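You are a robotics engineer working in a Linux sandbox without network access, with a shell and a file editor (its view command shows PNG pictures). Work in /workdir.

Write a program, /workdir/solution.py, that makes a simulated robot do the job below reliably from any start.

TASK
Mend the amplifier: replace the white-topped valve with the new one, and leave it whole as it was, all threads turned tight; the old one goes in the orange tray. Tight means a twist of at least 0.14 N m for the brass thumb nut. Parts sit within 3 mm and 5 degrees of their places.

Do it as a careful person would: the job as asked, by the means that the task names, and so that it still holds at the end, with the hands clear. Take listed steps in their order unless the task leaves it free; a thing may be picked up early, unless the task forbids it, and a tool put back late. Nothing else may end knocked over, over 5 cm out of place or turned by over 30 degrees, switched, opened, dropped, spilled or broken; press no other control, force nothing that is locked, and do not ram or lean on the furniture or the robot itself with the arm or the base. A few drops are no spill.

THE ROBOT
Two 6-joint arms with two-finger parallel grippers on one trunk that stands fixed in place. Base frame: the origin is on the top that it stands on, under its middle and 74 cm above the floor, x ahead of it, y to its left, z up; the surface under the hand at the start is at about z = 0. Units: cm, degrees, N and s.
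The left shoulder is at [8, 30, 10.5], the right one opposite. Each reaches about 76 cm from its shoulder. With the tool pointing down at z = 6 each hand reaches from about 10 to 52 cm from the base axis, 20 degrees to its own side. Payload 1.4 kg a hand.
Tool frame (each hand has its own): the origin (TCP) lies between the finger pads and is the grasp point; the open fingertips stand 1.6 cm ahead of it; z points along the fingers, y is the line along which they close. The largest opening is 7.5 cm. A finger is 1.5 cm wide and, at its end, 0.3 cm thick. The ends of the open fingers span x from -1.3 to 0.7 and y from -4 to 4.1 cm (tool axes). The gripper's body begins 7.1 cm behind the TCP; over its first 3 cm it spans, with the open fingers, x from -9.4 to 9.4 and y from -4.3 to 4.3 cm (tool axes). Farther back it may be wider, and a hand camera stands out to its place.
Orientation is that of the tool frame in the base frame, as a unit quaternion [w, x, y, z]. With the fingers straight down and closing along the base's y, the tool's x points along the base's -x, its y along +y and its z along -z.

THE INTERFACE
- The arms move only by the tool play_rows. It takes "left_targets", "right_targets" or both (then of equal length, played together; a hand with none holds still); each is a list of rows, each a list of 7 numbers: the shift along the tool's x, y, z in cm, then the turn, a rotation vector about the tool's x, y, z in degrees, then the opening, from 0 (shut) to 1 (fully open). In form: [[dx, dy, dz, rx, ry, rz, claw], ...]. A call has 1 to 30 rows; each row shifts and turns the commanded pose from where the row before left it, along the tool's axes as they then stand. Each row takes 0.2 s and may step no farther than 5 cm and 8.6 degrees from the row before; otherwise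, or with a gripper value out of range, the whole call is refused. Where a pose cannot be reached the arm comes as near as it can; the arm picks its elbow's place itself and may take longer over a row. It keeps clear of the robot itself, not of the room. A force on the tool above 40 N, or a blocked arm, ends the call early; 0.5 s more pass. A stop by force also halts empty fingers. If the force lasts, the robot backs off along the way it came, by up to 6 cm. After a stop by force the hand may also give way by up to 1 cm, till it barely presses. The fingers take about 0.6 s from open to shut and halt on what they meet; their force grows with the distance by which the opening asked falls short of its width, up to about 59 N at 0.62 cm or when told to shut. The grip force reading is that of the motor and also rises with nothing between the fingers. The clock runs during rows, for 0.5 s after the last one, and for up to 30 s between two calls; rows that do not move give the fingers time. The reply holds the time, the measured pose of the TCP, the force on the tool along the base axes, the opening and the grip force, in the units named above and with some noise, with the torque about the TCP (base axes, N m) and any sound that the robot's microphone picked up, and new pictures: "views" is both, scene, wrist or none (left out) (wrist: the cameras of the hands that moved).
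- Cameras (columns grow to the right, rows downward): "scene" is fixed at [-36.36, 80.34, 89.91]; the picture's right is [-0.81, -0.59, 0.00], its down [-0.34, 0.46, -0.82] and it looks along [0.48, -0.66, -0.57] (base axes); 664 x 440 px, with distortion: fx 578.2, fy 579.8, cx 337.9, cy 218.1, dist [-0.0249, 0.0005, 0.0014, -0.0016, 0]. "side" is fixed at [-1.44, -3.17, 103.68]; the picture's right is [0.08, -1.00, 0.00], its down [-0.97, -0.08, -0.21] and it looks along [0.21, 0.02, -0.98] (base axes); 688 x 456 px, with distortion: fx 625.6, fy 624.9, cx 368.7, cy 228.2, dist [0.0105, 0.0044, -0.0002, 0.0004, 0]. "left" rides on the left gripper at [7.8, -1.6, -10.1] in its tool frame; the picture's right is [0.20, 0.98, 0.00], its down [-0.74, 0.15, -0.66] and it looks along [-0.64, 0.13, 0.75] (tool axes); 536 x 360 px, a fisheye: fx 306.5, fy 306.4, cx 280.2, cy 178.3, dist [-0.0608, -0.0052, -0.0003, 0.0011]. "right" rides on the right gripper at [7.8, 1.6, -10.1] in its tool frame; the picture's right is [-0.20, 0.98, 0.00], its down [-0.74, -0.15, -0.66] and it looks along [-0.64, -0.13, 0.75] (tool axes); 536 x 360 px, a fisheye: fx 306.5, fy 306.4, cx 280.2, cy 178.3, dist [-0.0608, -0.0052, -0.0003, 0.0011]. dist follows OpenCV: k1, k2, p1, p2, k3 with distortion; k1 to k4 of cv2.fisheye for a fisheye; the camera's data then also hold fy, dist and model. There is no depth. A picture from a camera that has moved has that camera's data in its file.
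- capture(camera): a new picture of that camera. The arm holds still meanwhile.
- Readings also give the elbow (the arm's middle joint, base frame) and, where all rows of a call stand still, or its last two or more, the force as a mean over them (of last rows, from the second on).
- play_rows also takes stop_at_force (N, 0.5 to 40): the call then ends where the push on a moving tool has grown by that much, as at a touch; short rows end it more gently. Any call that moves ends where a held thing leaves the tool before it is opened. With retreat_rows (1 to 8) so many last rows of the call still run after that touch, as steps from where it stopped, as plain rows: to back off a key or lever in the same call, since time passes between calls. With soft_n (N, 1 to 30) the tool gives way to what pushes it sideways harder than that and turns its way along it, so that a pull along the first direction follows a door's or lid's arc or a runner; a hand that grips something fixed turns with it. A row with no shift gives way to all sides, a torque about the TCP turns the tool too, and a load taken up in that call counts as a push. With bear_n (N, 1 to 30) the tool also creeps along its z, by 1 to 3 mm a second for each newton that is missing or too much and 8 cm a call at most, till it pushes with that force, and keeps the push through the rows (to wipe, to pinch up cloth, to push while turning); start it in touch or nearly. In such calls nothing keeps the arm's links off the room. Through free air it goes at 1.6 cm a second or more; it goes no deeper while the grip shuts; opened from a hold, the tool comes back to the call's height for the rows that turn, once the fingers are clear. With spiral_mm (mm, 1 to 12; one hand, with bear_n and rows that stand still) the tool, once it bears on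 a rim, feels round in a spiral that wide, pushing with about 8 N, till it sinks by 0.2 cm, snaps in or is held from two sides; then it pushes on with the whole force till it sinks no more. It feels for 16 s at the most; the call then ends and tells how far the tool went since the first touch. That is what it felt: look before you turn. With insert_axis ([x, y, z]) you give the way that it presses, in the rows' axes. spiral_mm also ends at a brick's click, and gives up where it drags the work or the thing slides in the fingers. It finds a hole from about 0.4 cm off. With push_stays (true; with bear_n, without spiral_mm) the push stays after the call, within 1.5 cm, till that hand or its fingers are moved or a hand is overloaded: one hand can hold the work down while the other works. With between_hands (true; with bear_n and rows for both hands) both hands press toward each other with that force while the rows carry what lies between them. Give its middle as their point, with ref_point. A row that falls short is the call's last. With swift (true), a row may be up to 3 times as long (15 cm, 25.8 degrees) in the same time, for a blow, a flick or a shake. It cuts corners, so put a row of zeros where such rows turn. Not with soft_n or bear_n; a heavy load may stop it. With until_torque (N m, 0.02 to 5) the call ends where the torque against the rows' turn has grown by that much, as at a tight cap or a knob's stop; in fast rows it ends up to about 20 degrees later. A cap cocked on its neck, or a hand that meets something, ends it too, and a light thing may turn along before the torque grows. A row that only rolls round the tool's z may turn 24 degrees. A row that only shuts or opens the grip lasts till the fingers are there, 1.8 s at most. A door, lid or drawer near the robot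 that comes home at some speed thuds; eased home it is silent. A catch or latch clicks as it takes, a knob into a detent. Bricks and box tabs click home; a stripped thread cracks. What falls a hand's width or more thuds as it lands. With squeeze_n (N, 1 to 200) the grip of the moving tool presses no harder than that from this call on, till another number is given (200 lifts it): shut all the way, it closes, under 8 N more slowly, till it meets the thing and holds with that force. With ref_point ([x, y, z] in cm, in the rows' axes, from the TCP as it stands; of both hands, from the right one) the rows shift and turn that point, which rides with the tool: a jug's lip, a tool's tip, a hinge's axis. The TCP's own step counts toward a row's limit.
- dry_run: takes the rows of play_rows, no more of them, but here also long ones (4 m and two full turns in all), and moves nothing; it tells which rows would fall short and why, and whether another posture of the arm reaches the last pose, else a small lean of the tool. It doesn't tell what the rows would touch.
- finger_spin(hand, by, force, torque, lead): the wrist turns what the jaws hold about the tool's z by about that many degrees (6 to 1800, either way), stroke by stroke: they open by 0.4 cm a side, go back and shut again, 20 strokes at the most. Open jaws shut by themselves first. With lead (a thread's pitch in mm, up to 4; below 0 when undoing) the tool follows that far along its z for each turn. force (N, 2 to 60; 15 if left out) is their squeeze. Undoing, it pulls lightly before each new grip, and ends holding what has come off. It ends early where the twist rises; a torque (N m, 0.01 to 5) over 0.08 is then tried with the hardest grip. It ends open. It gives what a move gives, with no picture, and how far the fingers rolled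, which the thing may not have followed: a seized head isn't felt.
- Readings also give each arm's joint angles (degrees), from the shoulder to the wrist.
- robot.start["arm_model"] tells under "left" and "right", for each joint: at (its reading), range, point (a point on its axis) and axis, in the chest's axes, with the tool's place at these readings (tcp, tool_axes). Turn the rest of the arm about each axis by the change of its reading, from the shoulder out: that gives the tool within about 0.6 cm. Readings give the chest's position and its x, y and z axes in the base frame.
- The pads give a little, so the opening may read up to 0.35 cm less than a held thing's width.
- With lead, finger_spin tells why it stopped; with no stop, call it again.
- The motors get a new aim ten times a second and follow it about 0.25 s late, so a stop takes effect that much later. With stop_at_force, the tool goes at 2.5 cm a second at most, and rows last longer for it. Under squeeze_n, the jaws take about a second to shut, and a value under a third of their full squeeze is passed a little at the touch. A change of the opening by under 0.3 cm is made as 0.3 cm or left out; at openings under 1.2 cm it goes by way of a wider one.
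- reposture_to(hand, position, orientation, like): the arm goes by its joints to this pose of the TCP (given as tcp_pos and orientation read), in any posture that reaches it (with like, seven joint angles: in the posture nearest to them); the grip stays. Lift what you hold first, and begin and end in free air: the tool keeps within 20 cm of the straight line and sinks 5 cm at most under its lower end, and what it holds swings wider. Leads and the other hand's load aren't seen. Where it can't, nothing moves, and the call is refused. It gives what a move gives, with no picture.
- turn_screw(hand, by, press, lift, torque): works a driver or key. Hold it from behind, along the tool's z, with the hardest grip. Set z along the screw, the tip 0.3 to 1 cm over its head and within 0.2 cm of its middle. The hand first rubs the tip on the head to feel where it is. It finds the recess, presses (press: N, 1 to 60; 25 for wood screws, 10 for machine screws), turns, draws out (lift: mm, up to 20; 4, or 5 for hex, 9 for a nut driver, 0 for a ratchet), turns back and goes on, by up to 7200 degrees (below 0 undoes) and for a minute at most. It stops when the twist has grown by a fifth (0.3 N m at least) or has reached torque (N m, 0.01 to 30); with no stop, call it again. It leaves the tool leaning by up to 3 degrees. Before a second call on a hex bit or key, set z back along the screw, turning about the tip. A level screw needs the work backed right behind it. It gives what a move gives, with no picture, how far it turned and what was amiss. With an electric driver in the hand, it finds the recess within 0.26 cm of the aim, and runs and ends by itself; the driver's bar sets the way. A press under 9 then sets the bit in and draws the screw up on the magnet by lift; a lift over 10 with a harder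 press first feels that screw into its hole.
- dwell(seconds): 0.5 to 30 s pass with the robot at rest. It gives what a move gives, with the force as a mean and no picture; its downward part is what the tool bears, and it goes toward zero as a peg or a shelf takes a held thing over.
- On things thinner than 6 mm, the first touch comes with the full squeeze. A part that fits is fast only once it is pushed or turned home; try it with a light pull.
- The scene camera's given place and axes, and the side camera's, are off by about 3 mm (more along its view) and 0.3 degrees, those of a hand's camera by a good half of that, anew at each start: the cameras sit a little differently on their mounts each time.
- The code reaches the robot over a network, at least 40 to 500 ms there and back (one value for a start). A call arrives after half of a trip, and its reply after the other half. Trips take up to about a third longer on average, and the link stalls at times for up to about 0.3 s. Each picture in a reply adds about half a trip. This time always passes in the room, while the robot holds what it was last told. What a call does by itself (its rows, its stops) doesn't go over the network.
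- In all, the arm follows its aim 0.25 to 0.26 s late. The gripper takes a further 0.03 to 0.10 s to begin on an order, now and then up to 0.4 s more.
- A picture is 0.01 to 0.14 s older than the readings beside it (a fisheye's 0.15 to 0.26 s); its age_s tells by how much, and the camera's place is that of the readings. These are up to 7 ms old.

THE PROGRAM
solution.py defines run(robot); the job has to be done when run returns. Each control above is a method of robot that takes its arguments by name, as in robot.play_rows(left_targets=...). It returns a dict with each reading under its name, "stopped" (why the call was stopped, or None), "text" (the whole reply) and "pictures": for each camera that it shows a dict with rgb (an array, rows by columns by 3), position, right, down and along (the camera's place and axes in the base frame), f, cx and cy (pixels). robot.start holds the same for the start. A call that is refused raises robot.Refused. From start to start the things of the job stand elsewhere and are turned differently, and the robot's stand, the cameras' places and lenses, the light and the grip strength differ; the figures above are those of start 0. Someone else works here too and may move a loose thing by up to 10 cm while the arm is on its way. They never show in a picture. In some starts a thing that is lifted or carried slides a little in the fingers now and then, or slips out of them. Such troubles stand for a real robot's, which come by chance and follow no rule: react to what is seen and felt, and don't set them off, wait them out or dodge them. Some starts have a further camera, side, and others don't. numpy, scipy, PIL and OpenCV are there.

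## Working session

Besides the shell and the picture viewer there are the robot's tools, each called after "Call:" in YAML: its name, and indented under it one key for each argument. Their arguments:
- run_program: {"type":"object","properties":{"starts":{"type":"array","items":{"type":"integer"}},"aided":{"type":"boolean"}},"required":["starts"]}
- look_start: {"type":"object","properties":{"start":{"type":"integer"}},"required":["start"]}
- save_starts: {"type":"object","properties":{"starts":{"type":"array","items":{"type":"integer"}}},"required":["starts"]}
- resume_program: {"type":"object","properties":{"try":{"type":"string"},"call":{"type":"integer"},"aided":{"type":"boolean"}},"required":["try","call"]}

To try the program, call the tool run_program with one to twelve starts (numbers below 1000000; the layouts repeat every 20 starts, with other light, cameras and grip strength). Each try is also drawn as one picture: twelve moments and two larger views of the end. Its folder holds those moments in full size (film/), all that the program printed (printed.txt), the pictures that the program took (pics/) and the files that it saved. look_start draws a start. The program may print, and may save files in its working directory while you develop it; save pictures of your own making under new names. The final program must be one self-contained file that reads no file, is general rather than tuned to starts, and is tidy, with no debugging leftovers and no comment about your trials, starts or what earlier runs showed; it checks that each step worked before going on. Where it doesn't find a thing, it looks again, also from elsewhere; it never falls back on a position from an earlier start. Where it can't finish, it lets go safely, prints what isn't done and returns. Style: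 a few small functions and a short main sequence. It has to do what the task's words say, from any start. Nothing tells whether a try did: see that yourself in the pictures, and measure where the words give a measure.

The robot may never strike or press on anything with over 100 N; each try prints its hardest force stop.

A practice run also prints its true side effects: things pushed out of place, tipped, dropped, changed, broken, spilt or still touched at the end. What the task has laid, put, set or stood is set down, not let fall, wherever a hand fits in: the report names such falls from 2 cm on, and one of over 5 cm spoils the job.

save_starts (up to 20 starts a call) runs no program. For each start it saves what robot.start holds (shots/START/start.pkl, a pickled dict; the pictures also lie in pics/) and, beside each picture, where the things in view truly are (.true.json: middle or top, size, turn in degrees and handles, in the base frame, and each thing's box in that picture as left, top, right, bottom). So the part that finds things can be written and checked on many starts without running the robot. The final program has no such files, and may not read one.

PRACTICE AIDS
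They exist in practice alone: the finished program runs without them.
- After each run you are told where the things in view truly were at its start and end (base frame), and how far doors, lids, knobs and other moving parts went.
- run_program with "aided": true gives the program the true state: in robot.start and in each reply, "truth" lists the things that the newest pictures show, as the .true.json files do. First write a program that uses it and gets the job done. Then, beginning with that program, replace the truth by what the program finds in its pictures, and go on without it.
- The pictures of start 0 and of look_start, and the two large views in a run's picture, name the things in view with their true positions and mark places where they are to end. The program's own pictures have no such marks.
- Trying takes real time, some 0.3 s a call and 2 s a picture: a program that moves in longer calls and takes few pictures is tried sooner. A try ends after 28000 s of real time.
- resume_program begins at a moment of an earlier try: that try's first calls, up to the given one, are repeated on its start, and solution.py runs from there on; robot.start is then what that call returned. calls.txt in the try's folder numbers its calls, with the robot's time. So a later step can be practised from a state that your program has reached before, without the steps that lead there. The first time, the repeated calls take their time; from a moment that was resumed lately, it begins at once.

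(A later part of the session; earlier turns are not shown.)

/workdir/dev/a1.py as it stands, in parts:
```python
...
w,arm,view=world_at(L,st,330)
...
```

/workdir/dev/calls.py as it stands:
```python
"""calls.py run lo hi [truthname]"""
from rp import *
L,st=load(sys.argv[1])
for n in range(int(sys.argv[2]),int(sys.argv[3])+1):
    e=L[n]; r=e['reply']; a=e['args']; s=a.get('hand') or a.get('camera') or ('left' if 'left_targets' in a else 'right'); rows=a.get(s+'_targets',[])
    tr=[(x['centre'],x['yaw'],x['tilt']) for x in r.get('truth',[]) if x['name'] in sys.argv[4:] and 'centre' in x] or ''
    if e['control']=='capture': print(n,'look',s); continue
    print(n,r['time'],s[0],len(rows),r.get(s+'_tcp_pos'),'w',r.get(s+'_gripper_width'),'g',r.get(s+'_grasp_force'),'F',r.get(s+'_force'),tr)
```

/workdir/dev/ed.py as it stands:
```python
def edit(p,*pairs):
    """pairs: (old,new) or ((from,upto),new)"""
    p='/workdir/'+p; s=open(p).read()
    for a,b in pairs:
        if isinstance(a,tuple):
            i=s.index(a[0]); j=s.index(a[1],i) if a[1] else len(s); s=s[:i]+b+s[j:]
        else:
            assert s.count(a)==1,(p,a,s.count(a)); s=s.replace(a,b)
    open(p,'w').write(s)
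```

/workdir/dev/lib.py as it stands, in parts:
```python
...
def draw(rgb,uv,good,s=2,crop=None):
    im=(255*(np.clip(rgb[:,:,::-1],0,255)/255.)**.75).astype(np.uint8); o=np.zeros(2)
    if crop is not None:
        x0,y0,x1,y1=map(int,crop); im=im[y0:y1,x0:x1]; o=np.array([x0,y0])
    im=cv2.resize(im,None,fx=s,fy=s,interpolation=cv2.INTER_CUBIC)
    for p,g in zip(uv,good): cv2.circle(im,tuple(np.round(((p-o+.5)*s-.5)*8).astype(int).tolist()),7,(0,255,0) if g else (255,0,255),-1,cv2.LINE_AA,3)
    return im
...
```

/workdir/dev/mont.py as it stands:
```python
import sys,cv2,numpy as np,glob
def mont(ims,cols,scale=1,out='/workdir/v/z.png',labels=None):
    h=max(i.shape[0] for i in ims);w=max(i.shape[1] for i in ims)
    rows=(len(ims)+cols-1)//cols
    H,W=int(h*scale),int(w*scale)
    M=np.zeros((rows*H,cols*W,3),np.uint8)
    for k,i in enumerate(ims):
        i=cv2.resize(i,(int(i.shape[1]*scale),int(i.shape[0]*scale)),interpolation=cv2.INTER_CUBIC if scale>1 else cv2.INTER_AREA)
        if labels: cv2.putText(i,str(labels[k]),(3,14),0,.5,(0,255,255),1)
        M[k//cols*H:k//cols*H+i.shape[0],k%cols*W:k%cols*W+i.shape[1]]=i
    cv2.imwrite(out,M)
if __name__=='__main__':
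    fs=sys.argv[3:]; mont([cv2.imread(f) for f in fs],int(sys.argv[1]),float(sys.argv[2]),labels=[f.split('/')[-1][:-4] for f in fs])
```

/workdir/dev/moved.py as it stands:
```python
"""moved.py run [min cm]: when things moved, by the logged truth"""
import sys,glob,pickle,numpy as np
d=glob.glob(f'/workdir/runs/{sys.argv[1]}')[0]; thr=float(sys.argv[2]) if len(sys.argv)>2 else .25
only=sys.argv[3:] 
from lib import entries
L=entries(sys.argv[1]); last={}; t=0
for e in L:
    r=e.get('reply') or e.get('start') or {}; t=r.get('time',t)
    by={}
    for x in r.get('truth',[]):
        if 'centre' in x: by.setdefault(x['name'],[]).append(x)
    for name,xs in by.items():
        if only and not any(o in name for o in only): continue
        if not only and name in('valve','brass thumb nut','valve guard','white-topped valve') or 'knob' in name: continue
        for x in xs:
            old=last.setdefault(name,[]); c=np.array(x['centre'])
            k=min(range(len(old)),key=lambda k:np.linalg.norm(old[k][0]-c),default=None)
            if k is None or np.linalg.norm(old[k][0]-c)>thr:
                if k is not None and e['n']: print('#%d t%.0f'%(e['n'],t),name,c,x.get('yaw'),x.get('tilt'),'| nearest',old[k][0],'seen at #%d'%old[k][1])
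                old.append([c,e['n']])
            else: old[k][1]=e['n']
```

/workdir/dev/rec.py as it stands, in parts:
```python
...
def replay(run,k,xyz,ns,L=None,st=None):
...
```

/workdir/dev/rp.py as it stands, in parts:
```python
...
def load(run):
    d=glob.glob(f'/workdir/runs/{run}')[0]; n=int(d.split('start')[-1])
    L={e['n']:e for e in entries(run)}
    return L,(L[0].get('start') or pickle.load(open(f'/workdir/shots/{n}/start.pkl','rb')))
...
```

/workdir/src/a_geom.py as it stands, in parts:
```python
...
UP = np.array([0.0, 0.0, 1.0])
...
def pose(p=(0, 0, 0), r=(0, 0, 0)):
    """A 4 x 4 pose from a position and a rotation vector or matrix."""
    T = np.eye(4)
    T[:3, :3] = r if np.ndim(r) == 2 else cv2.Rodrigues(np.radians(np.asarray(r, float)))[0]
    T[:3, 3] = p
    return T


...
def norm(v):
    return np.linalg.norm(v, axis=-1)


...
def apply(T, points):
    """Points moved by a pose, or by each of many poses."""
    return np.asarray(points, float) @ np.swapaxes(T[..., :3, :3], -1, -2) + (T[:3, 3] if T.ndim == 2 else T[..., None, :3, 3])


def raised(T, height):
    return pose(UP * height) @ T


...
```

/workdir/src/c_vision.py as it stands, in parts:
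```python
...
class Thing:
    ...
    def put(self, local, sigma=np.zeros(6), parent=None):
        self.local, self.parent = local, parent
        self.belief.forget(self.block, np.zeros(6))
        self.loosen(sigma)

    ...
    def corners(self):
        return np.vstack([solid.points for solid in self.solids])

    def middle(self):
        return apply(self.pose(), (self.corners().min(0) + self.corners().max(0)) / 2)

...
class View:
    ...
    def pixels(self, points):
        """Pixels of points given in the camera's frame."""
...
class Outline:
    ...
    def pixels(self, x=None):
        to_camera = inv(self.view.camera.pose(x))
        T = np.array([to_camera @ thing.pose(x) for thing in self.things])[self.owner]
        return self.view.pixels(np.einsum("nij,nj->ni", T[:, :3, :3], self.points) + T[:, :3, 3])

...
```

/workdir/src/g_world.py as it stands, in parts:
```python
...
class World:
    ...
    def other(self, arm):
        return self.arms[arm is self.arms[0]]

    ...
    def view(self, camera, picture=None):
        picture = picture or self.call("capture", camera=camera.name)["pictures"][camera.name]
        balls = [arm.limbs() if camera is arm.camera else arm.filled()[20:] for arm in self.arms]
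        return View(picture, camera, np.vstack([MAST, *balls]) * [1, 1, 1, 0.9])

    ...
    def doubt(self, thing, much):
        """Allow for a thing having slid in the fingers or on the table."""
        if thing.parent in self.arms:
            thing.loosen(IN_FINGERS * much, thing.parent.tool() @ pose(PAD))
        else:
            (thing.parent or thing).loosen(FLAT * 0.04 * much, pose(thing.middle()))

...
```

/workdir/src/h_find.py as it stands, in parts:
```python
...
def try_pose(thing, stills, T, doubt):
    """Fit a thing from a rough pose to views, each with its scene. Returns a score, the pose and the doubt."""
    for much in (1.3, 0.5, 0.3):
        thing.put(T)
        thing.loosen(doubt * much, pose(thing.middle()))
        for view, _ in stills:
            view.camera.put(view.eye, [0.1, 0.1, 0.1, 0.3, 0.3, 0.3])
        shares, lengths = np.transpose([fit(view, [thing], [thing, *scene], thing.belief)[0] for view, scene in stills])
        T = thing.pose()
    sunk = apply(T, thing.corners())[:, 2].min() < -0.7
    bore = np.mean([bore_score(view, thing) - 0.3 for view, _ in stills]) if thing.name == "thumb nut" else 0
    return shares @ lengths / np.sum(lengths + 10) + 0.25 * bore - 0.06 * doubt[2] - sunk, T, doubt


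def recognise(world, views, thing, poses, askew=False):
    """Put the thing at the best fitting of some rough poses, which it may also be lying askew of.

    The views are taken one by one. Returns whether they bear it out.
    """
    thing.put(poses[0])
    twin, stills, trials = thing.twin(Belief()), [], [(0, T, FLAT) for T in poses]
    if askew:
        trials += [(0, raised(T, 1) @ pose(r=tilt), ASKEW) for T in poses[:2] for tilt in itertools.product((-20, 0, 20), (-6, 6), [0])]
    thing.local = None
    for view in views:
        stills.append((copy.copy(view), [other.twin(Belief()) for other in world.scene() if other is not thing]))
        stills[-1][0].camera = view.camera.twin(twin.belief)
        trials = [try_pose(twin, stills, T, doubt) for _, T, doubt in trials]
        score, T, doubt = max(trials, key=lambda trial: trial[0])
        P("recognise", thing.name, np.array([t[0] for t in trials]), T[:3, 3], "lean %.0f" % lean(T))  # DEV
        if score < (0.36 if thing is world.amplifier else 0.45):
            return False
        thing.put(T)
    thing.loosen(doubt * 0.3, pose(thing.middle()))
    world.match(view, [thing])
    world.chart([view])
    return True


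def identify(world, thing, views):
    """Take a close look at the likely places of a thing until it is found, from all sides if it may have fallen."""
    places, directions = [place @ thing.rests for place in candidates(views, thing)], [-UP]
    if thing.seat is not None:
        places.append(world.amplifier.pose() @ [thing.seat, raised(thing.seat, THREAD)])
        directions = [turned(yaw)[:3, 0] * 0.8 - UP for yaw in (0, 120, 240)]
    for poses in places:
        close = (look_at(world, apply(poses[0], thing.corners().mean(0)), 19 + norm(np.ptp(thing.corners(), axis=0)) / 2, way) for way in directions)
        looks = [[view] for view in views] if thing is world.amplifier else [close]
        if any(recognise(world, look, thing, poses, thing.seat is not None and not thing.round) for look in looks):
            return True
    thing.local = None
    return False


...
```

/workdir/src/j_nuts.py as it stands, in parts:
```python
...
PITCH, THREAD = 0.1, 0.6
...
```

```bash
cd /workdir/dev; cat rec.py show.py; grep -n "viewpoint\|recognise\| look " ../runs/022_start34/log.txt | sed -n '/#37[6-9]/,$p' | head -24 | cut -c1-150
```

```text
"""rec.py run thingindex x,y,yaw looks... : replays recognise on logged looks"""
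from rp import *
import time,rp,lib
def replay(run,k,xyz,ns,L=None,st=None):
    if L is None: L,st=load(run)
    w,_,_=world_at(L,st,ns[0]); t=w.things[k]
    if k==9: t.seat=np.eye(4)
    def views():
        for n in ns:
            m=n
            while 'fits' not in L[m]: m-=1
            keep=t.local; restore(w,L[m]['fits'][-1]['state'])
            for i in range(m+1,n+1):
                w.reading.update(L[i]['reply'])
                for a in w.arms: a.update()
            t.local,t.parent=keep,None; w.belief.forget(t.block,np.zeros(6))
            name,p=list(L[n]['reply']['pictures'].items())[0]
            yield w.view([a.camera for a in w.arms if a.side==name][0],p)
    World.note=lambda w,v,th,sh,ln:print('  match',sh,ln); lib.P=print
    poses=pose((*xyz[:2],0),UP*xyz[2])@t.rests if xyz else [w.amplifier.pose()@raised(t.seat,THREAD)]
    t0=time.time(); ok=recognise(w,views(),t,poses,not t.round); print(ok,'%.0f s'%(time.time()-t0),ok and (t.middle(),'lean %.0f'%lean(t.pose())))
    return w,t
if __name__=='__main__': replay(sys.argv[1],int(sys.argv[2]),eval(sys.argv[3]),list(map(int,sys.argv[4:])))
"""show.py run cols scale crop|- call numbers... (suffix r: raw)"""
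from lib import *
L={e['n']:e for e in entries(sys.argv[1])}
crop=None if sys.argv[4]=='-' else eval(sys.argv[4]); ims=[]
for n in sys.argv[5:]:
    e=L[int(n.rstrip('r'))]; p=list(e['reply']['pictures'].values())[0]; f=e.get('fits',[dict(uv=[],good=[])])[-1]
    ims.append(draw(p['rgb'],[] if n.endswith('r') else f['uv'],f['good'],float(sys.argv[3]),crop))
mont(ims,int(sys.argv[2]),labels=sys.argv[5:])
```

```bash
cd /workdir/dev; cat ../src/c_vision.py; python3 calls.py 022_start34 380 396 | cut -c1-140
```

```text
# ---------------------------------------------------------------- seeing

GAMMA = 2.0


class Belief:
    """The joint Gaussian estimate of all errors, in blocks of six numbers."""

    def __init__(self):
        self.mean, self.cov = np.zeros(0), np.zeros((0, 0))

    def add(self, sigma):
        block = np.arange(6) + len(self.mean)
        self.mean, self.cov = np.pad(self.mean, (0, 6)), np.pad(self.cov, (0, 6))
        self.forget(block, sigma)
        return block

    def forget(self, block, sigma, keep=0.0):
        """Keep only a share of what is known of a block; the rest is drawn anew with this spread."""
        keep = np.broadcast_to(keep, 6)
        self.mean[block] *= keep
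        self.cov[block] *= keep[:, None]
        self.cov[:, block] *= keep
        self.loosen(block, sigma * np.sqrt(1 - keep ** 2))

    def loosen(self, block, sigma, axes=np.eye(6)):
        self.cov[np.ix_(block, block)] += axes * np.square(sigma) @ axes.T + 1e-8 * np.eye(6)

    def save(self):
        return self.mean.copy(), self.cov.copy()

    def restore(self, saved):
        self.mean, self.cov = saved[0].copy(), saved[1].copy()


class Thing:
    """A rigid thing, placed in the base frame or on a parent (another thing or a hand)."""

    def __init__(self, name, solids, belief, **traits):
        self.name, self.solids, self.belief = name, solids, belief
        self.block, self.local, self.parent = belief.add(np.zeros(6)), None, None
        self.round, self.keyed, self.cast, self.seat = False, False, 0, None
        self.__dict__.update(traits)

    def put(self, local, sigma=np.zeros(6), parent=None):
        self.local, self.parent = local, parent
        self.belief.forget(self.block, np.zeros(6))
        self.loosen(sigma)

    def twin(self, belief):
        """A copy in another belief, which stays where this thing now is."""
        return Thing(self.name, self.solids, belief, round=self.round, local=self.pose())

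    def move_to(self, parent, sigma):
        """From now on the thing rides on this parent."""
        self.put(inv(parent.pose()) @ self.pose() if parent else self.pose(), sigma, parent)

    def loosen(self, sigma, frame=None):
        """Allow for an unknown shift and turn about the axes of a frame (by default the thing's own)."""
        D = np.eye(4) if frame is None else inv(self.pose()) @ frame
        axes = np.kron(np.eye(2), D[:3, :3])
        axes[:3, 3:] = np.radians(np.cross(D[:3, 3], D[:3, :3].T).T)
        axes[5] *= not self.round
        self.belief.loosen(self.block, sigma, axes)

    def relative(self, x=None):
        error = (self.belief.mean if x is None else x)[self.block]
        return self.local @ pose(error[:3], error[3:])

    def pose(self, x=None):
        return self.parent.pose(x) @ self.relative(x) if self.parent else self.relative(x)

    def corners(self):
        return np.vstack([solid.points for solid in self.solids])

    def middle(self):
        return apply(self.pose(), (self.corners().min(0) + self.corners().max(0)) / 2)

    def blocks(self):
        return [*self.block, *(self.parent.blocks() if self.parent else [])]


def tones(rgb):
    """Brightness, redness and yellowness on a log scale, where differences do not depend on light and cast."""
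    r, g, b = np.moveaxis(np.log(np.asarray(rgb, np.float32) + 14), -1, 0)
    return np.stack([(r + g + b) * 0.1, r - g, g - b], -1)


def sample(image, uv):
    flat = uv.reshape(len(uv), -1, 2).astype(np.float32)
    values = cv2.remap(image, flat, None, cv2.INTER_LINEAR, borderMode=cv2.BORDER_REPLICATE)
    return values.reshape(uv.shape[:-1] + image.shape[2:])


class View:
    """A picture, its lens, the camera (a Thing) that took it and the balls (x, y, z, radius) that stand in its way."""

    def __init__(self, picture, camera, balls):
        self.rgb = cv2.GaussianBlur(np.asarray(picture["rgb"], np.float32), (0, 0), 0.6)
        self.tones = tones(self.rgb) - camera.cast
        self.light = cv2.GaussianBlur((np.asarray(picture["rgb"], np.float32) / 255) ** GAMMA, (0, 0), 0.6)
        self.size = np.array(self.rgb.shape[1::-1])
        self.focal = np.array([picture["f"], picture.get("fy", picture["f"])])
        self.middle = np.array([picture["cx"], picture["cy"]])
        self.dist = np.asarray(picture.get("dist", np.zeros(5)), float)
        self.fisheye = picture.get("model") == "fisheye"
        self.camera, self.eye = camera, camera.pose()
        self.centres, self.radii = apply(inv(self.eye), balls[:, :3]), balls[:, 3]

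    def pixels(self, points):
        """Pixels of points given in the camera's frame."""
        k, flat = self.dist, points[..., :2]
        if self.fisheye:
            t = np.arctan2(norm(flat), points[..., 2])[..., None]
            xy = unit(flat) * t * np.polyval([*k[3::-1], 1], np.minimum(t * t, 3))
        else:
            xy = flat / np.maximum(points[..., 2:], 1e-3)
            r = np.minimum(np.sum(xy * xy, -1, keepdims=True), 2)
            xy = xy * (np.polyval([k[4], k[1], k[0], 1], r) + 2 * (xy @ k[[3, 2]])[..., None]) + r * k[[3, 2]]
        return xy * self.focal + self.middle

    def rays(self, uv):
        K = np.array([[self.focal[0], 0, self.middle[0]], [0, self.focal[1], self.middle[1]], [0, 0, 1]])
        undistort = cv2.fisheye.undistortPoints if self.fisheye else cv2.undistortPoints
        xy = undistort(np.asarray(uv, float).reshape(-1, 1, 2), K, self.dist)[:, 0]
        return unit(np.c_[xy, np.ones(len(xy))])

    def shows(self, uv, border=4):
        inside = ((uv > border) & (uv < self.size - 1 - border)).all(-1)
        return inside & (norm((uv - self.middle) / self.focal) < 0.93)

    def probe(self, image, points):
        """What an image of this view holds at points of the room, and whether they lie in it."""
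        uv = self.pixels(apply(inv(self.eye), points))
        return sample(image, uv), self.shows(uv)


def first_hits(view, things, uv):
    """For each pixel the nearest solid (None for the table or an arm) and its distance."""
    rays, eye = view.rays(uv), view.camera.pose()
    along = rays @ view.centres.T
    blocked = (along > 0) & (norm(view.centres) ** 2 - along ** 2 < view.radii ** 2)
    solids, depths = [None], [np.where(blocked, along, 1e4).min(1)]
    for thing in things:
        C = inv(thing.pose()) @ eye
        local = rays @ C[:3, :3].T
        for solid in thing.solids:
            solids.append(solid)
            depths.append(solid.depth(C[:3, 3], local))
    return np.array(solids, object)[np.argmin(depths, 0)], np.min(depths, 0)


class Outline:
    """The visible outline of some things in a view, with the change of colour expected across it."""

    def __init__(self, view, things, scene):
        self.view, self.things = view, list(things)
        rows = []
        for k, thing in enumerate(things):
            C = inv(view.camera.pose()) @ thing.pose()
            eye = inv(C)[:3, 3]
            for solid in (s for s in thing.solids if s.seen):
                points, along = solid.outline(eye, 4 * norm(solid.centre - eye) / view.focal[0])
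                uv = view.pixels(apply(C, np.stack([points, points + along * 0.01, points * 0.99 + solid.centre * 0.01])))
                out = unit(uv[1] - uv[0])[:, ::-1] * [1, -1]
                out *= np.sign(np.sum(out * (uv[0] - uv[2]), 1))[:, None]
                rows.append((points, uv[0], out, np.full(len(out), k), np.full(len(out), solid), norm(points - eye)))
        points, uv, out, owner, solid, depth = map(np.concatenate, zip(*rows))
        keep = view.shows(uv)
        hit, far = first_hits(view, scene, np.clip(np.vstack([uv - out * 0.7, uv + out * 2]), 0, view.size))
        (inner, outer), far = hit.reshape(2, -1), far[len(uv):]
        inside = np.array([s.colour for s in solid])
        outside = np.array([s.colour if s else "table" for s in outer])
        jump = tones([COLOURS[c] for c in inside]) - tones([COLOURS[c] for c in outside])
        keep &= (inner == solid) & (norm(jump) > 0.1) & (outside != "glass") & (far > depth - 1)
        self.points, self.out, self.owner, self.solid = points[keep], out[keep], owner[keep], solid[keep]
        self.jump, self.shiny = jump[keep], (np.isin(inside, SHINY) | np.isin(outside, SHINY))[keep]

    def pixels(self, x=None):
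        to_camera = inv(self.view.camera.pose(x))
        T = np.array([to_camera @ thing.pose(x) for thing in self.things])[self.owner]
        return self.view.pixels(np.einsum("nij,nj->ni", T[:, :3, :3], self.points) + T[:, :3, 3])

    def jacobian(self, x, free):
        uv = self.pixels(x)
        return uv, np.stack([self.pixels(x + 1e-3 * step) - uv for step in np.eye(len(x))[free]], -1) * 1e3

    def agreement(self, image, uv, gap):
        """How well (0 to 1) the colours to both sides of the pixels uv[..., point, :] fit the outline."""
        seen = sample(image, uv - self.out * gap) - sample(image, uv + self.out * gap)
        size = np.maximum(norm(self.jump), 0.1)
        along = np.sum(seen * self.jump, -1) / size
        fit = along * np.abs(along) / (norm(seen) + 1e-6) / size
        return np.clip(np.where(self.shiny, np.maximum(fit, np.minimum(norm(seen) * 3, 0.5)), fit) * 1.4, 0, 1)

    def edges(self, uv, reach):
        """The offset in pixels from each point to the fitting edge nearby, and the trust in it."""
        offsets = np.arange(-reach - 0.5, reach + 0.6, 0.5)
        line = uv + offsets[:, None, None] * self.out
        slope = norm(sample(self.view.light, line + self.out * 0.7) - sample(self.view.light, line - self.out * 0.7))
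        before, here, after = slope[:-2], slope[1:-1], slope[2:]
        trust = self.agreement(self.view.tones, line[1:-1], 1.6) * here / (here + 0.012) * (here >= before) * (here > after)
        best = (trust * here ** 0.3 * np.exp(-(offsets[1:-1, None] / reach) ** 2)).argmax(0), np.arange(len(uv))
        peak = 0.25 * (after - before)[best] / np.maximum((2 * here - before - after)[best], 1e-3)
        return offsets[1:-1][best[0]] + np.clip(peak, -0.25, 0.25), trust[best]


def search(outline, belief, free, rounds=7, tries=500):
    """Move the estimate to where the outline fits best, by ever narrower random draws from the prior."""
    uv, J = outline.jacobian(belief.mean, free)
    root = np.linalg.cholesky(belief.cov[np.ix_(free, free)] + 1e-9 * np.eye(len(free)))
    _, gain, modes = np.linalg.svd(J.reshape(-1, len(free)) @ root / np.sqrt(len(uv)), full_matrices=False)
    basis = root @ modes[gain > 1].T
    if gain[0] < 1.5:
        return
    moves, gain = (J @ basis).reshape(-1, basis.shape[1]).T, gain[gain > 1]
    rng, elite = np.random.default_rng(0), np.zeros((1, len(gain)))
    for spread in np.geomspace(1.3 * gain[0], 0.8, rounds):
        blur = np.clip(spread / 3, 1, 4)
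        draws = elite[rng.integers(len(elite), size=tries)] + rng.normal(size=(tries, len(gain))) * np.minimum(spread / gain, 1.3)
        draws = np.vstack([elite, draws])
        image = cv2.GaussianBlur(outline.view.tones, (0, 0), blur * 0.7)
        score = outline.agreement(image, uv + (draws @ moves).reshape(len(draws), -1, 2), 1.5 * blur).mean(1)
        elite = draws[np.argsort(0.002 * np.sum(draws ** 2, 1) - score)[:12]]
    belief.mean[free] += basis @ elite[0]


def fit(view, things, scene, belief):
    """Update the belief from one view. Returns for each thing the share of its outline found, and its length.

    Blur makes a thing look a little larger or smaller all round, so that part of the misses is not used.
    """
    outline = Outline(view, things, scene)
    free = np.unique(view.camera.blocks() + [i for thing in things for i in thing.blocks()])
    prior, P = belief.mean.copy(), belief.cov[:, free]
    if len(outline.owner) >= 8:
        search(outline, belief, free)
    for reach, tolerance, renew in ((4, 2.0, True), (2.5, 1.0, False), (2, 0.6, True)):
        outline = Outline(view, things, scene) if renew else outline
        if len(outline.owner) < 8:
            belief.mean = prior
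            return [(0.0, 0)] * len(things)
        uv, J = outline.jacobian(belief.mean, free)
        H = np.einsum("ni,nik->nk", outline.out, J)
        miss, trust = outline.edges(uv, reach)
        wanted = miss + H @ (belief.mean - prior)[free]
        for _ in range(5):
            weights = (outline.owner == np.arange(len(things))[:, None]) * trust / (1 + (miss / tolerance) ** 2) ** 2
            weighted = H.T * weights.sum(0) - (weights @ H).T / (weights.sum(1) + 1) @ weights
            gain = P @ inv(np.eye(len(free)) + weighted @ H @ P[free])
            belief.mean = prior + gain @ weighted @ wanted
            miss = wanted - H @ (belief.mean - prior)[free]
    shrink = gain @ weighted @ H @ P.T
    belief.cov = belief.cov - (shrink + shrink.T) / 2
    found = (np.abs(miss) < 1) & (trust > 0.2)
    view.last = outline, miss, trust  # DEV
    return [(found[outline.owner == k].sum() / max(1, n), n) for k, n in enumerate(np.bincount(outline.owner, minlength=len(things)))]


380 look scene
381 look side
382 752.1 l 4 [30.14, 23.45, 35.58] w 1.47 g 0.1 F [1.6, -2.0, 3.5] 
383 look scene
384 look side
385 look scene
386 look side
387 760.9 r 25 [25.82, -8.12, 19.79] w 7.5 g 0.1 F [0.7, -0.9, 2.1] 
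388 look right
389 768.2 r 24 [16.41, -4.43, 14.75] w 7.5 g 0.0 F [1.1, 3.2, 1.8] 
390 look right
391 774.9 r 18 [25.18, -11.09, 13.12] w 7.5 g 0.0 F [2.4, 1.9, 2.0] 
392 look right
393 783.8 r 20 [14.92, -12.96, 13.47] w 7.5 g 0.0 F [-0.2, 2.6, -0.3] 
394 look right
395 792.0 r 25 [1.19, 19.49, 13.3] w 7.5 g 0.0 F [1.6, -3.7, -0.1] 
396 look right
```

```bash
cd /workdir/dev; python3 show.py 022_start34 2 1 - 388r 390r 392r 394r
```

```text
(no output)
```

View /workdir/v/z.png

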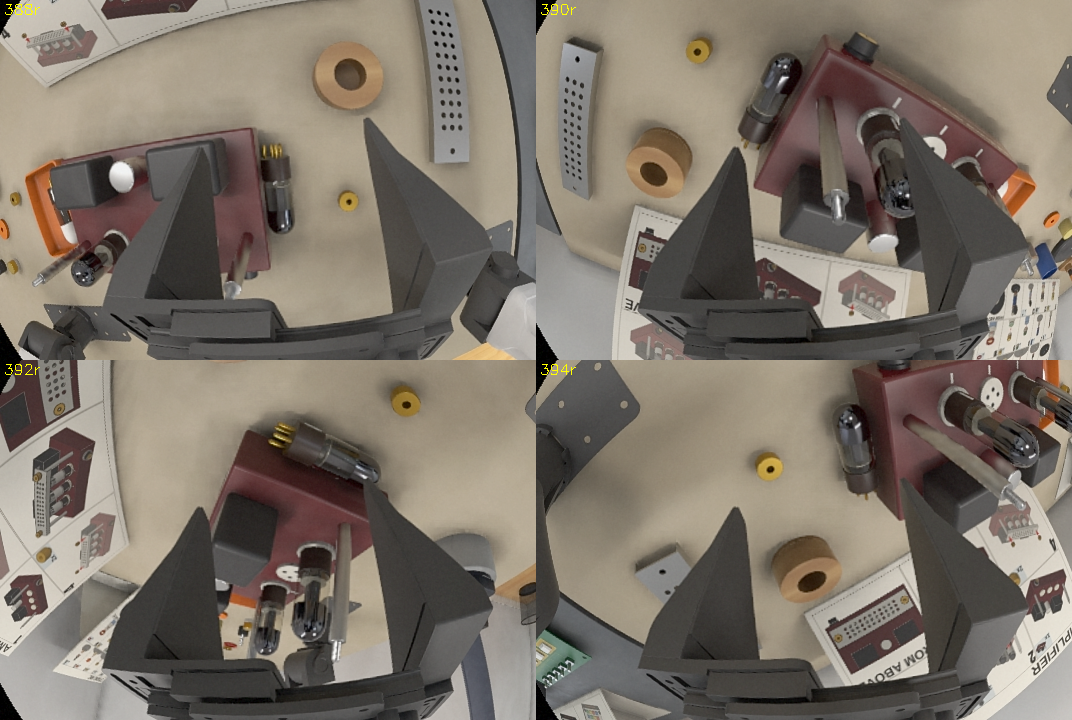

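```bash
cd /workdir/dev; cat > a7.py <<'E'
from rec import *
import lib
_fit=lib.fit
cnt=[0]
def fit(view,things,scene,belief):
    r=_fit(view,things,scene,belief)
    cnt[0]+=1
    if cnt[0]<=3 or 42<cnt[0]<=48: print(cnt[0],np.array(r),things[0].middle(),belief.mean[view.camera.block])
    if cnt[0]==48:
        mont([draw(np.uint8(view.rgb),view.last[0].pixels(),(abs(view.last[1])<1)&(view.last[2]>.2),2,None)],1)
    return r
lib.fit=fit
replay('022_start34',9,(21.5,-7.5,170),[388,390])
E
python3 a7.py; python3 calls.py 022_start34 372 379 "valve amplifier"| cut -c1-170
```

```text
1 [[ 0.82 33.  ]] [21.65 -7.99  1.46] [-0.   -0.   -0.    0.   -0.01  0.  ]
2 [[ 0.82 33.  ]] [21.65 -8.    1.46] [-0.  0. -0. -0. -0.  0.]
3 [[ 0.82 33.  ]] [21.65 -8.    1.46] [-0.  0. -0. -0. -0.  0.]
recognise new valve [0.63 0.39 0.45 0.54 0.52 0.58 0.08 0.03 0.18 0.19 0.36 0.31 0.46 0.3 ] [26.42 -8.54  1.47] lean 90
43 [[ 0.82 33.  ]] [21.64 -8.    1.46] [-0.  0. -0. -0. -0. -0.]
44 [[ 0.74 61.  ]] [21.7  -8.02  1.46] [ 0.01 -0.01 -0.01  0.03  0.05 -0.02]
45 [[ 0.82 33.  ]] [21.65 -8.    1.46] [ 0.   -0.   -0.    0.01  0.    0.  ]
46 [[ 0.74 61.  ]] [21.7  -8.02  1.46] [ 0.01 -0.01 -0.01  0.03  0.05 -0.02]
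47 [[ 0.82 33.  ]] [21.67 -8.    1.46] [ 0.   -0.   -0.    0.02  0.    0.01]
48 [[ 0.74 61.  ]] [21.7  -8.02  1.46] [ 0.01 -0.01 -0.01  0.03  0.05 -0.03]
recognise new valve [0.63 0.4  0.59 0.59 0.57 0.57 0.16 0.25 0.33 0.22 0.23 0.27 0.3  0.3 ] [26.47 -8.59  1.47] lean 90
  match [0.74] [61.]
True 5 s (array([21.73, -8.04,  1.46]), 'lean 90')
372 look left
373 736.7 l 1 [27.56, -10.59, 17.66] w 2.82 g 21.9 F [0.5, 0.2, 0.8] [([23.0, 5.3, 8.0], -96.0, 0)]
374 737.8 l 1 [27.67, -10.55, 17.65] w 4.42 g 0.0 F [-0.7, 1.3, -0.5] [([23.0, 5.3, 8.0], -96.0, 0)]
375 740.6 l 1 [27.65, -10.57, 17.6] w 0.08 g 0.1 F [-1.5, 1.3, -0.1] [([23.0, 5.3, 8.0], -96.0, 0)]
376 741.7 l 1 [27.67, -10.56, 17.6] w 1.47 g 0.2 F [-1.1, 2.3, -1.0] [([23.0, 5.3, 8.0], -96.0, 0)]
377 742.5 l 0 [27.68, -10.55, 17.63] w 1.47 g 0.1 F [-0.5, -1.0, 0.9] [([23.0, 5.3, 8.0], -96.0, 0)]
378 744.2 l 5 [25.18, -11.34, 16.58] w 1.47 g 0.0 F [2.1, -5.4, 3.4] [([23.0, 5.3, 8.0], -96.0, 0)]
379 750.0 l 26 [30.07, 23.43, 36.11] w 1.47 g 0.0 F [-1.6, 0.8, -5.5] [([23.0, 5.3, 8.0], -96.0, 0)]
```

View /workdir/v/z.png

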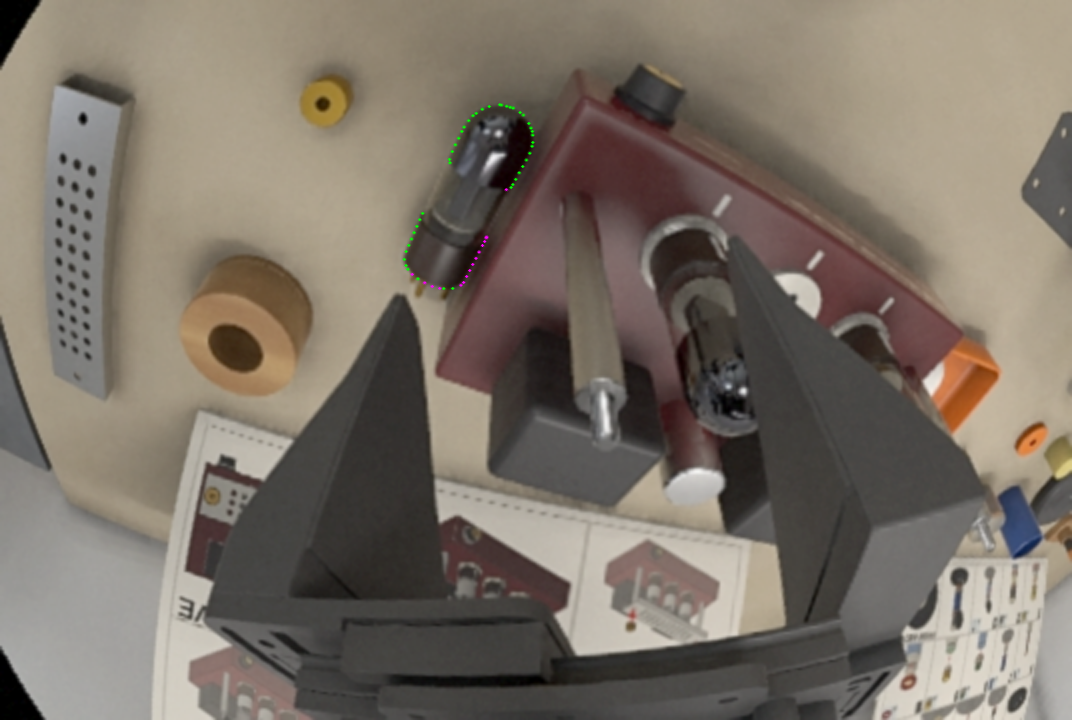

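```bash
cd /workdir/dev; grep -n "#38[0-9] look" ../runs/022_start34/log.txt | cut -c1-140; cat > a7.py <<'E'
from rec import *
import lib,rec
L,st=load('022_start34')
_r=rec.restore
for seed in range(6):
    def restore(w,s):
        _r(w,s); rng=np.random.default_rng(seed)
        w.belief.mean[w.arms[1].offset]+=rng.normal(size=6)*.25
    rec.restore=restore
    replay('022_start34',9,(21.5,-7.5,170),[388,390],L,st)
E
python3 a7.py | cut -c1-130
```

```text
208:  #384 look sc ampli 0.75/160
209:  #385 look sc ampli 0.89/130 valve 0.00/1 valve 0.75/24
210:  #386 look si ampli 0.84/299 valve 0.91/33 valve 0.83/23
212:  #388 look ri ampli 0.63/383 valve 0.85/34 valve 0.00/0
recognise new valve [0.65 0.36 0.42 0.54 0.48 0.57 0.13 0.19 0.18 0.26 0.43 0.29 0.44 0.39] [26.35 -8.59  1.47] lean 90
recognise new valve [0.64 0.35 0.6  0.58 0.57 0.59 0.21 0.15 0.28 0.24 0.17 0.23 0.32 0.26] [26.36 -8.65  1.47] lean 90
  match [0.74] [61.]
True 5 s (array([21.59, -8.09,  1.46]), 'lean 90')
recognise new valve [0.65 0.46 0.45 0.51 0.51 0.57 0.03 0.12 0.01 0.13 0.43 0.32 0.42 0.33] [26.58 -8.42  1.47] lean 90
recognise new valve [0.65 0.41 0.6  0.63 0.62 0.63 0.15 0.61 0.46 0.21 0.31 0.31 0.36 0.33] [26.58 -8.51  1.47] lean 90
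  match [0.74] [54.]
True 5 s (array([21.81, -7.96,  1.46]), 'lean 90')
recognise new valve [0.63 0.42 0.43 0.59 0.52 0.59 0.08 0.08 0.27 0.17 0.39 0.38 0.46 0.31] [26.73 -8.13  1.47] lean 90
recognise new valve [0.66 0.39 0.46 0.63 0.41 0.61 0.13 0.59 0.21 0.22 0.4  0.23 0.43 0.24] [26.83 -8.25  1.47] lean 90
  match [0.88] [40.]
True 5 s (array([22.13, -7.71,  1.46]), 'lean 90')
recognise new valve [0.58 0.35 0.46 0.56 0.49 0.56 0.03 0.35 0.11 0.17 0.45 0.32 0.39 0.32] [26.15 -8.22  1.47] lean 90
recognise new valve [0.66 0.29 0.44 0.61 0.6  0.59 0.15 0.6  0.19 0.24 0.37 0.29 0.4  0.38] [26.28 -8.28  1.47] lean 90
  match [0.88] [41.]
True 5 s (array([21.6 , -7.77,  1.46]), 'lean 90')
recognise new valve [0.62 0.38 0.45 0.58 0.56 0.5  0.   0.23 0.27 0.32 0.36 0.4  0.48 0.36] [26.25 -8.89  1.47] lean 90
recognise new valve [0.71 0.36 0.65 0.69 0.66 0.66 0.58 0.15 0.25 0.2  0.31 0.34 0.28 0.33] [26.2  -8.9   1.47] lean 90
  match [0.85] [61.]
True 5 s (array([21.41, -8.3 ,  1.46]), 'lean 90')
recognise new valve [0.57 0.37 0.43 0.54 0.5  0.55 0.15 0.12 0.11 0.41 0.5  0.33 0.47 0.29] [26.58 -8.62  1.47] lean 90
recognise new valve [0.63 0.33 0.59 0.59 0.57 0.59 0.22 0.11 0.28 0.2  0.29 0.15 0.31 0.29] [26.7  -8.69  1.47] lean 90
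  match [0.77] [60.]
True 5 s (array([22.01, -8.13,  1.46]), 'lean 90')
```

```bash
cd /workdir/dev; cat > a7.py <<'E'
from rec import *
import lib
_fit=lib.fit
cnt=[0]
def fit(view,things,scene,belief):
    r=_fit(view,things,scene,belief)
    cnt[0]+=1
    if cnt[0]<=3 or 42<cnt[0]<=48: print(cnt[0],np.array(r),things[0].middle(),belief.mean[view.camera.block])
    if cnt[0]==48:
        mont([draw(np.uint8(view.rgb),view.last[0].pixels(),(abs(view.last[1])<1)&(view.last[2]>.2),3,(150,20,420,200))],1)
    return r
lib.fit=fit
replay('022_start34',9,(21.5,-7.5,170),[390,392])
E
python3 a7.py
```

```text
1 [[ 0.74 61.  ]] [21.75 -8.04  1.46] [ 0.    0.   -0.   -0.02  0.   -0.  ]
2 [[ 0.74 61.  ]] [21.74 -8.04  1.46] [ 0.    0.   -0.   -0.02 -0.   -0.01]
3 [[ 0.74 61.  ]] [21.74 -8.04  1.46] [ 0.    0.   -0.   -0.02 -0.   -0.  ]
recognise new valve [ 0.63  0.39  0.27 -0.6   0.52 -0.63  0.56  0.54  0.15  0.24  0.26  0.43  0.4   0.34] [26.51 -8.64  1.47] lean 90
43 [[ 0.74 61.  ]] [21.74 -8.04  1.46] [ 0.    0.   -0.   -0.02 -0.   -0.01]
44 [[ 0.17 53.  ]] [21.69 -8.03  1.46] [-0.01 -0.01 -0.    0.05 -0.06 -0.02]
45 [[ 0.74 61.  ]] [21.74 -8.04  1.46] [ 0.    0.   -0.   -0.01 -0.   -0.  ]
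46 [[ 0.19 52.  ]] [21.69 -8.04  1.46] [-0.01 -0.01 -0.    0.04 -0.05 -0.02]
47 [[ 0.74 61.  ]] [21.73 -8.04  1.46] [ 0. -0. -0. -0.  0. -0.]
48 [[ 0.17 52.  ]] [21.69 -8.03  1.46] [-0.01 -0.01 -0.    0.05 -0.05 -0.02]
recognise new valve [0.41 0.32 0.21 0.39 0.34 0.23 0.35 0.26 0.18 0.22 0.19 0.18 0.27 0.3 ] [26.45 -8.63  1.47] lean 90
False 6 s False
```

View /workdir/v/z.png

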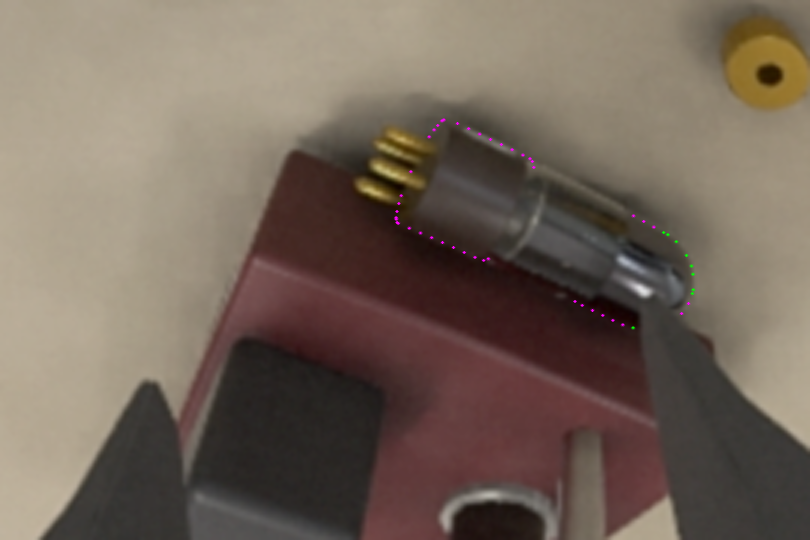

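```bash
cd /workdir/dev; python3 - <<'E'
from ed import edit
edit('src/h_find.py',
("""    sunk = apply(T, thing.corners())[:, 2].min() < -0.7
""","""    sunk = apply(T, thing.corners())[:, 2].min() < -0.7
    taken = any(norm(other.middle() - thing.middle()) < 2 for other in stills[0][1])
"""),
("- 0.06 * doubt[2] - sunk, T, doubt","- 0.06 * doubt[2] - (sunk or taken), T, doubt"),
("""        if score < (0.36 if thing is world.amplifier else 0.45):
            return False
        thing.put(T)
""","""        if score < 0.3:
            return False
        thing.put(T)
    if score < (0.36 if thing is world.amplifier else 0.45):
        return False
"""),
("""world.amplifier.pose() @ [thing.seat, raised(thing.seat, THREAD)])""","""world.amplifier.pose() @ thing.seat @ [pose(), pose(UP * THREAD), *thing.rests])"""),
("for yaw in (0, 120, 240)]","for yaw in world.rng.uniform(0, 360) + np.arange(3) * 120]"),
)
E
python3 moved.py 022_start19 0.25 tray | cut -c1-150; python3 calls.py 022_start19 194 200 "brass thumb nut" | cut -c1-200;  python3 calls.py 022_start19 617 623 "valve guard" | cut -c1-200; python3 calls.py 022_start19 650 654 "valve guard" | cut -c1-200; python3 calls.py 022_start19 705 710 "brass thumb nut" | cut -c1-200
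```

```text
#199 t377 orange tray [41.1 17.5  1.4] -91.0 0 | nearest [37.7 15.   1.4] seen at #198
194 367.9 l 1 [26.32, 3.86, 17.12] w 3.52 g 0.1 F [-3.6, 4.4, -3.5] [([25.9, 2.0, 16.1], -78.0, 0), ([13.7, -13.0, 15.5], -129.0, 0)]
195 369.6 l 1 [26.36, 3.87, 17.12] w 1.98 g 21.1 F [-1.8, 1.8, 0.0] [([25.9, 2.0, 16.1], -78.0, 0), ([13.7, -13.0, 15.5], -129.0, 0)]
196 371.3 l 5 [26.27, 3.85, 18.34] w 1.98 g 20.3 F [-2.8, 4.3, -2.6] [([25.9, 2.1, 17.4], -78.0, 0), ([13.7, -13.0, 15.5], -129.0, 0)]
197 372.4 l 2 [26.26, 3.86, 18.9] w 1.98 g 20.7 F [-3.1, 4.5, -4.3] [([25.9, 2.1, 17.9], -78.0, 0), ([13.7, -13.0, 15.5], -129.0, 0)]
198 look left
199 376.7 l 23 [26.26, 9.66, 23.51] w 0.1 g 0.1 F [-0.1, -0.2, -0.1] [([30.5, 10.7, 0.8], -19.0, 0), ([13.7, -13.0, 15.5], -129.0, 0)]
200 377.6 l 1 [26.25, 9.65, 23.51] w 1.5 g 0.0 F [-0.6, 0.7, -0.1] [([30.5, 10.7, 0.8], -19.0, 0), ([13.7, -13.0, 15.5], -129.0, 0)]
617 1278.9 r 2 [16.29, 15.21, 3.12] w 6.59 g 0.0 F [0.3, -0.6, 1.7] [([16.4, 14.7, 0.7], -127.0, 0)]
618 1280.0 r 2 [16.39, 15.21, 3.11] w 6.59 g 0.1 F [-1.9, -4.9, -0.8] [([16.4, 14.7, 0.7], -127.0, 0)]
619 1281.1 r 2 [16.23, 15.22, 3.11] w 6.59 g 0.0 F [0.8, 4.3, 1.8] [([16.4, 14.7, 0.7], -127.0, 0)]
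620 1282.2 r 2 [16.38, 15.07, 3.08] w 6.59 g 0.0 F [1.2, 5.9, 1.5] [([16.4, 14.7, 0.7], -127.0, 0)]
621 1283.5 r 1 [16.38, 15.06, 3.06] w 5.12 g 44.9 F [-0.6, 0.0, 2.0] [([16.3, 14.8, 0.7], -127.0, 0)]
622 1286.5 r 9 [16.51, 15.65, 5.78] w 0.0 g 44.0 F [0.2, 0.3, -0.6] [([16.4, 15.3, 0.7], -128.0, 0)]
623 1287.6 r 1 [16.5, 15.65, 5.78] w 1.41 g 0.1 F [0.3, 0.1, 0.0] [([16.4, 15.3, 0.7], -128.0, 0)]
650 1373.1 r 1 [15.9, 15.19, 2.69] w 6.56 g 0.0 F [0.1, -2.0, 0.5] [([16.4, 15.3, 0.7], -128.0, 0)]
651 1374.0 r 1 [15.86, 15.15, 2.29] w 6.56 g 0.1 F [-0.8, -4.7, -0.5] [([16.4, 15.3, 0.7], -128.0, 0)]
652 1375.3 r 1 [15.85, 15.16, 2.28] w 5.15 g 45.4 F [-1.0, -6.8, -0.1] [([16.4, 15.3, 0.7], -128.0, 0)]
653 1378.6 r 9 [16.04, 15.04, 4.6] w 1.31 g 0.0 F [-1.6, -6.1, -1.9] [([16.3, 15.1, 0.7], -127.0, 0)]
654 1380.2 r 1 [15.96, 15.06, 4.62] w 2.69 g 0.1 F [0.0, -0.1, 0.0] [([16.3, 15.1, 0.7], -127.0, 0)]
705 1492.6 r 1 [24.55, 12.42, 2.62] w 3.46 g 0.0 F [-3.3, -8.8, -1.2] [([24.9, 12.5, 0.8], -38.0, 0), ([26.6, -22.8, 0.8], -14.0, 0)]
706 1493.5 r 1 [24.55, 12.45, 2.58] w 3.46 g 0.1 F [2.0, 2.1, 0.3] [([24.9, 12.5, 0.8], -38.0, 0), ([26.6, -22.8, 0.8], -14.0, 0)]
707 1494.4 r 1 [24.54, 12.46, 2.38] w 3.46 g 0.0 F [-3.0, -7.1, -1.9] [([24.9, 12.5, 0.8], -38.0, 0), ([26.6, -22.8, 0.8], -14.0, 0)]
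708 1496.1 r 1 [24.55, 12.51, 2.39] w 1.98 g 20.6 F [-2.6, -7.3, 0.4] [([24.9, 12.5, 0.8], -39.0, 0), ([26.6, -22.8, 0.8], -14.0, 0)]
709 1499.0 r 5 [24.75, 12.56, 4.36] w 0.0 g 43.7 F [1.0, 1.2, 0.4] [([25.0, 12.5, 0.8], -52.0, 0), ([26.6, -22.8, 0.8], -14.0, 0)]
710 1500.5 r 1 [24.71, 12.57, 4.37] w 1.41 g 0.0 F [-0.2, 0.1, -0.2] [([25.0, 12.5, 0.8], -52.0, 0), ([26.6, -22.8, 0.8], -14.0, 0)]
```

```bash
cd /workdir/dev; for s in 29 22 27 30; do echo == $s; grep -B7 "MISHAP the new valve" ../runs/022_start$s/log.txt | cut -c1-170; done; echo; grep -B4 "MISHAP the thumb nut is not" ../runs/022_start31/log.txt | cut -c1-170
```

```text
== 29
recognise guard [ 0.93  0.63  0.87  0.87  0.87  0.87  0.87  0.87  0.77  0.78  0.74  0.78 -0.62 -0.56] [43.16 29.53  1.4 ] lean 0
  #415 look le guard 0.98/328
  viewpoint right [ 31.22 -13.55   1.47] 3.5
  #418 look ri valve 0.43/49
roll [(-231, 120), (-239, 306), (-241, 24), (-245, 288)] [-25.35   7.54  -2.76]
  viewpoint right [ 31.42 -13.67   1.47] 3.3
  #421 look ri valve 0.42/50
MISHAP the new valve is not where it was [('plug_in', 1716), ('bring', 1425), ('find_roll', 1177)]
== 22
roll [(375, 102), (266, 12), (153, 186), (-27, 288)] [-19.2   -2.61 -13.87]
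direct new valve -inf left [ 0.26 -0.26  8.25] tilt 10 [13.73 -5.97  4.  ] lean 0
handover -5.768100751764067 ('right', 'tilt 135 cam -0.7', array([ 27.97, -10.31,  17.27]), array([-0.13,  0.87,  0.48]), 'tilt 10 yaw -45')
  #740 look ri ampli 0.46/147 valve 0.00/0 valve 0.00/0 valve 0.14/94
  #740 look ri ampli 0.52/147 valve 0.00/0 valve 0.00/0
  #740 look ri ampli 0.51/147 valve 0.00/0 valve 0.00/0 valve 0.12/90
  #740 look ri ampli 0.52/147 valve 0.00/0 valve 0.00/0
MISHAP the new valve is not where it was [('plug_in', 1716), ('bring', 1439), ('pick', 1398), ('reach', 1361), ('confirm', 1040)]
== 27
roll [(333, 102), (156, 12), (69, 192), (-146, 282)] [-21.38  -6.04  -6.7 ]
direct new valve -inf left [ 0.26 -0.26  8.25] tilt 10 [22.56 -3.68  4.  ] lean 0
handover -3.809328676873739 ('right', 'tilt 90 cam 1.0', array([26.17, -6.46, 17.38]), array([-0.5 ,  0.61,  0.62]), 'tilt 10 yaw -0')
  #322 look ri ampli 0.67/189 valve 0.00/0 valve 0.00/0 valve 0.00/94
  #322 look ri ampli 0.66/189 valve 0.00/0 valve 0.00/0
  #322 look ri ampli 0.67/189 valve 0.00/0 valve 0.00/0 valve 0.00/93
  #322 look ri ampli 0.66/189 valve 0.00/0 valve 0.00/0
MISHAP the new valve is not where it was [('plug_in', 1716), ('bring', 1439), ('pick', 1398), ('reach', 1361), ('confirm', 1040)]
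== 30
  #320 look ri valve 0.69/45
roll [(268, 6), (129, 270), (28, 90), (-238, 180)] [ -8.84  22.52 -12.23]
direct new valve -0.75 left [0.24 0.88 2.55] tilt 105 [28.17  4.12  1.5 ] lean 90
  #323 look le ampli 0.67/130 valve 0.00/0 valve 0.00/0 valve 0.42/89
  #323 look le ampli 0.66/129 valve 0.00/0 valve 0.00/0
  #323 look le ampli 0.66/130 valve 0.00/0 valve 0.00/0 valve 0.42/89
  #323 look le ampli 0.66/129 valve 0.00/0 valve 0.00/0
MISHAP the new valve is not where it was [('plug_in', 1716), ('bring', 1441), ('park', 1486), ('bring', 1431), ('pick', 1398), ('reach', 1361), ('confirm', 1040)]

  #772 look le ampli 0.84/220 guard 0.96/387 nut 0.00/0 nut 0.42/50 valve 0.70/27 valve 0.86/37 valve 0.85/33
  #772 look le ampli 0.83/222 guard 0.96/386 nut 0.00/0 valve 0.70/27 valve 0.84/38 valve 0.85/33
  #772 look le ampli 0.84/220 guard 0.96/387 nut 0.00/0 nut 0.42/50 valve 0.70/27 valve 0.86/37 valve 0.85/33
  #772 look le ampli 0.83/222 guard 0.96/386 nut 0.00/0 valve 0.70/27 valve 0.84/38 valve 0.85/33
MISHAP the thumb nut is not where it was [('put_nut_on', 1741), ('leave_seated', 1544), ('misfit', 1505), ('confirm', 1040)]
```

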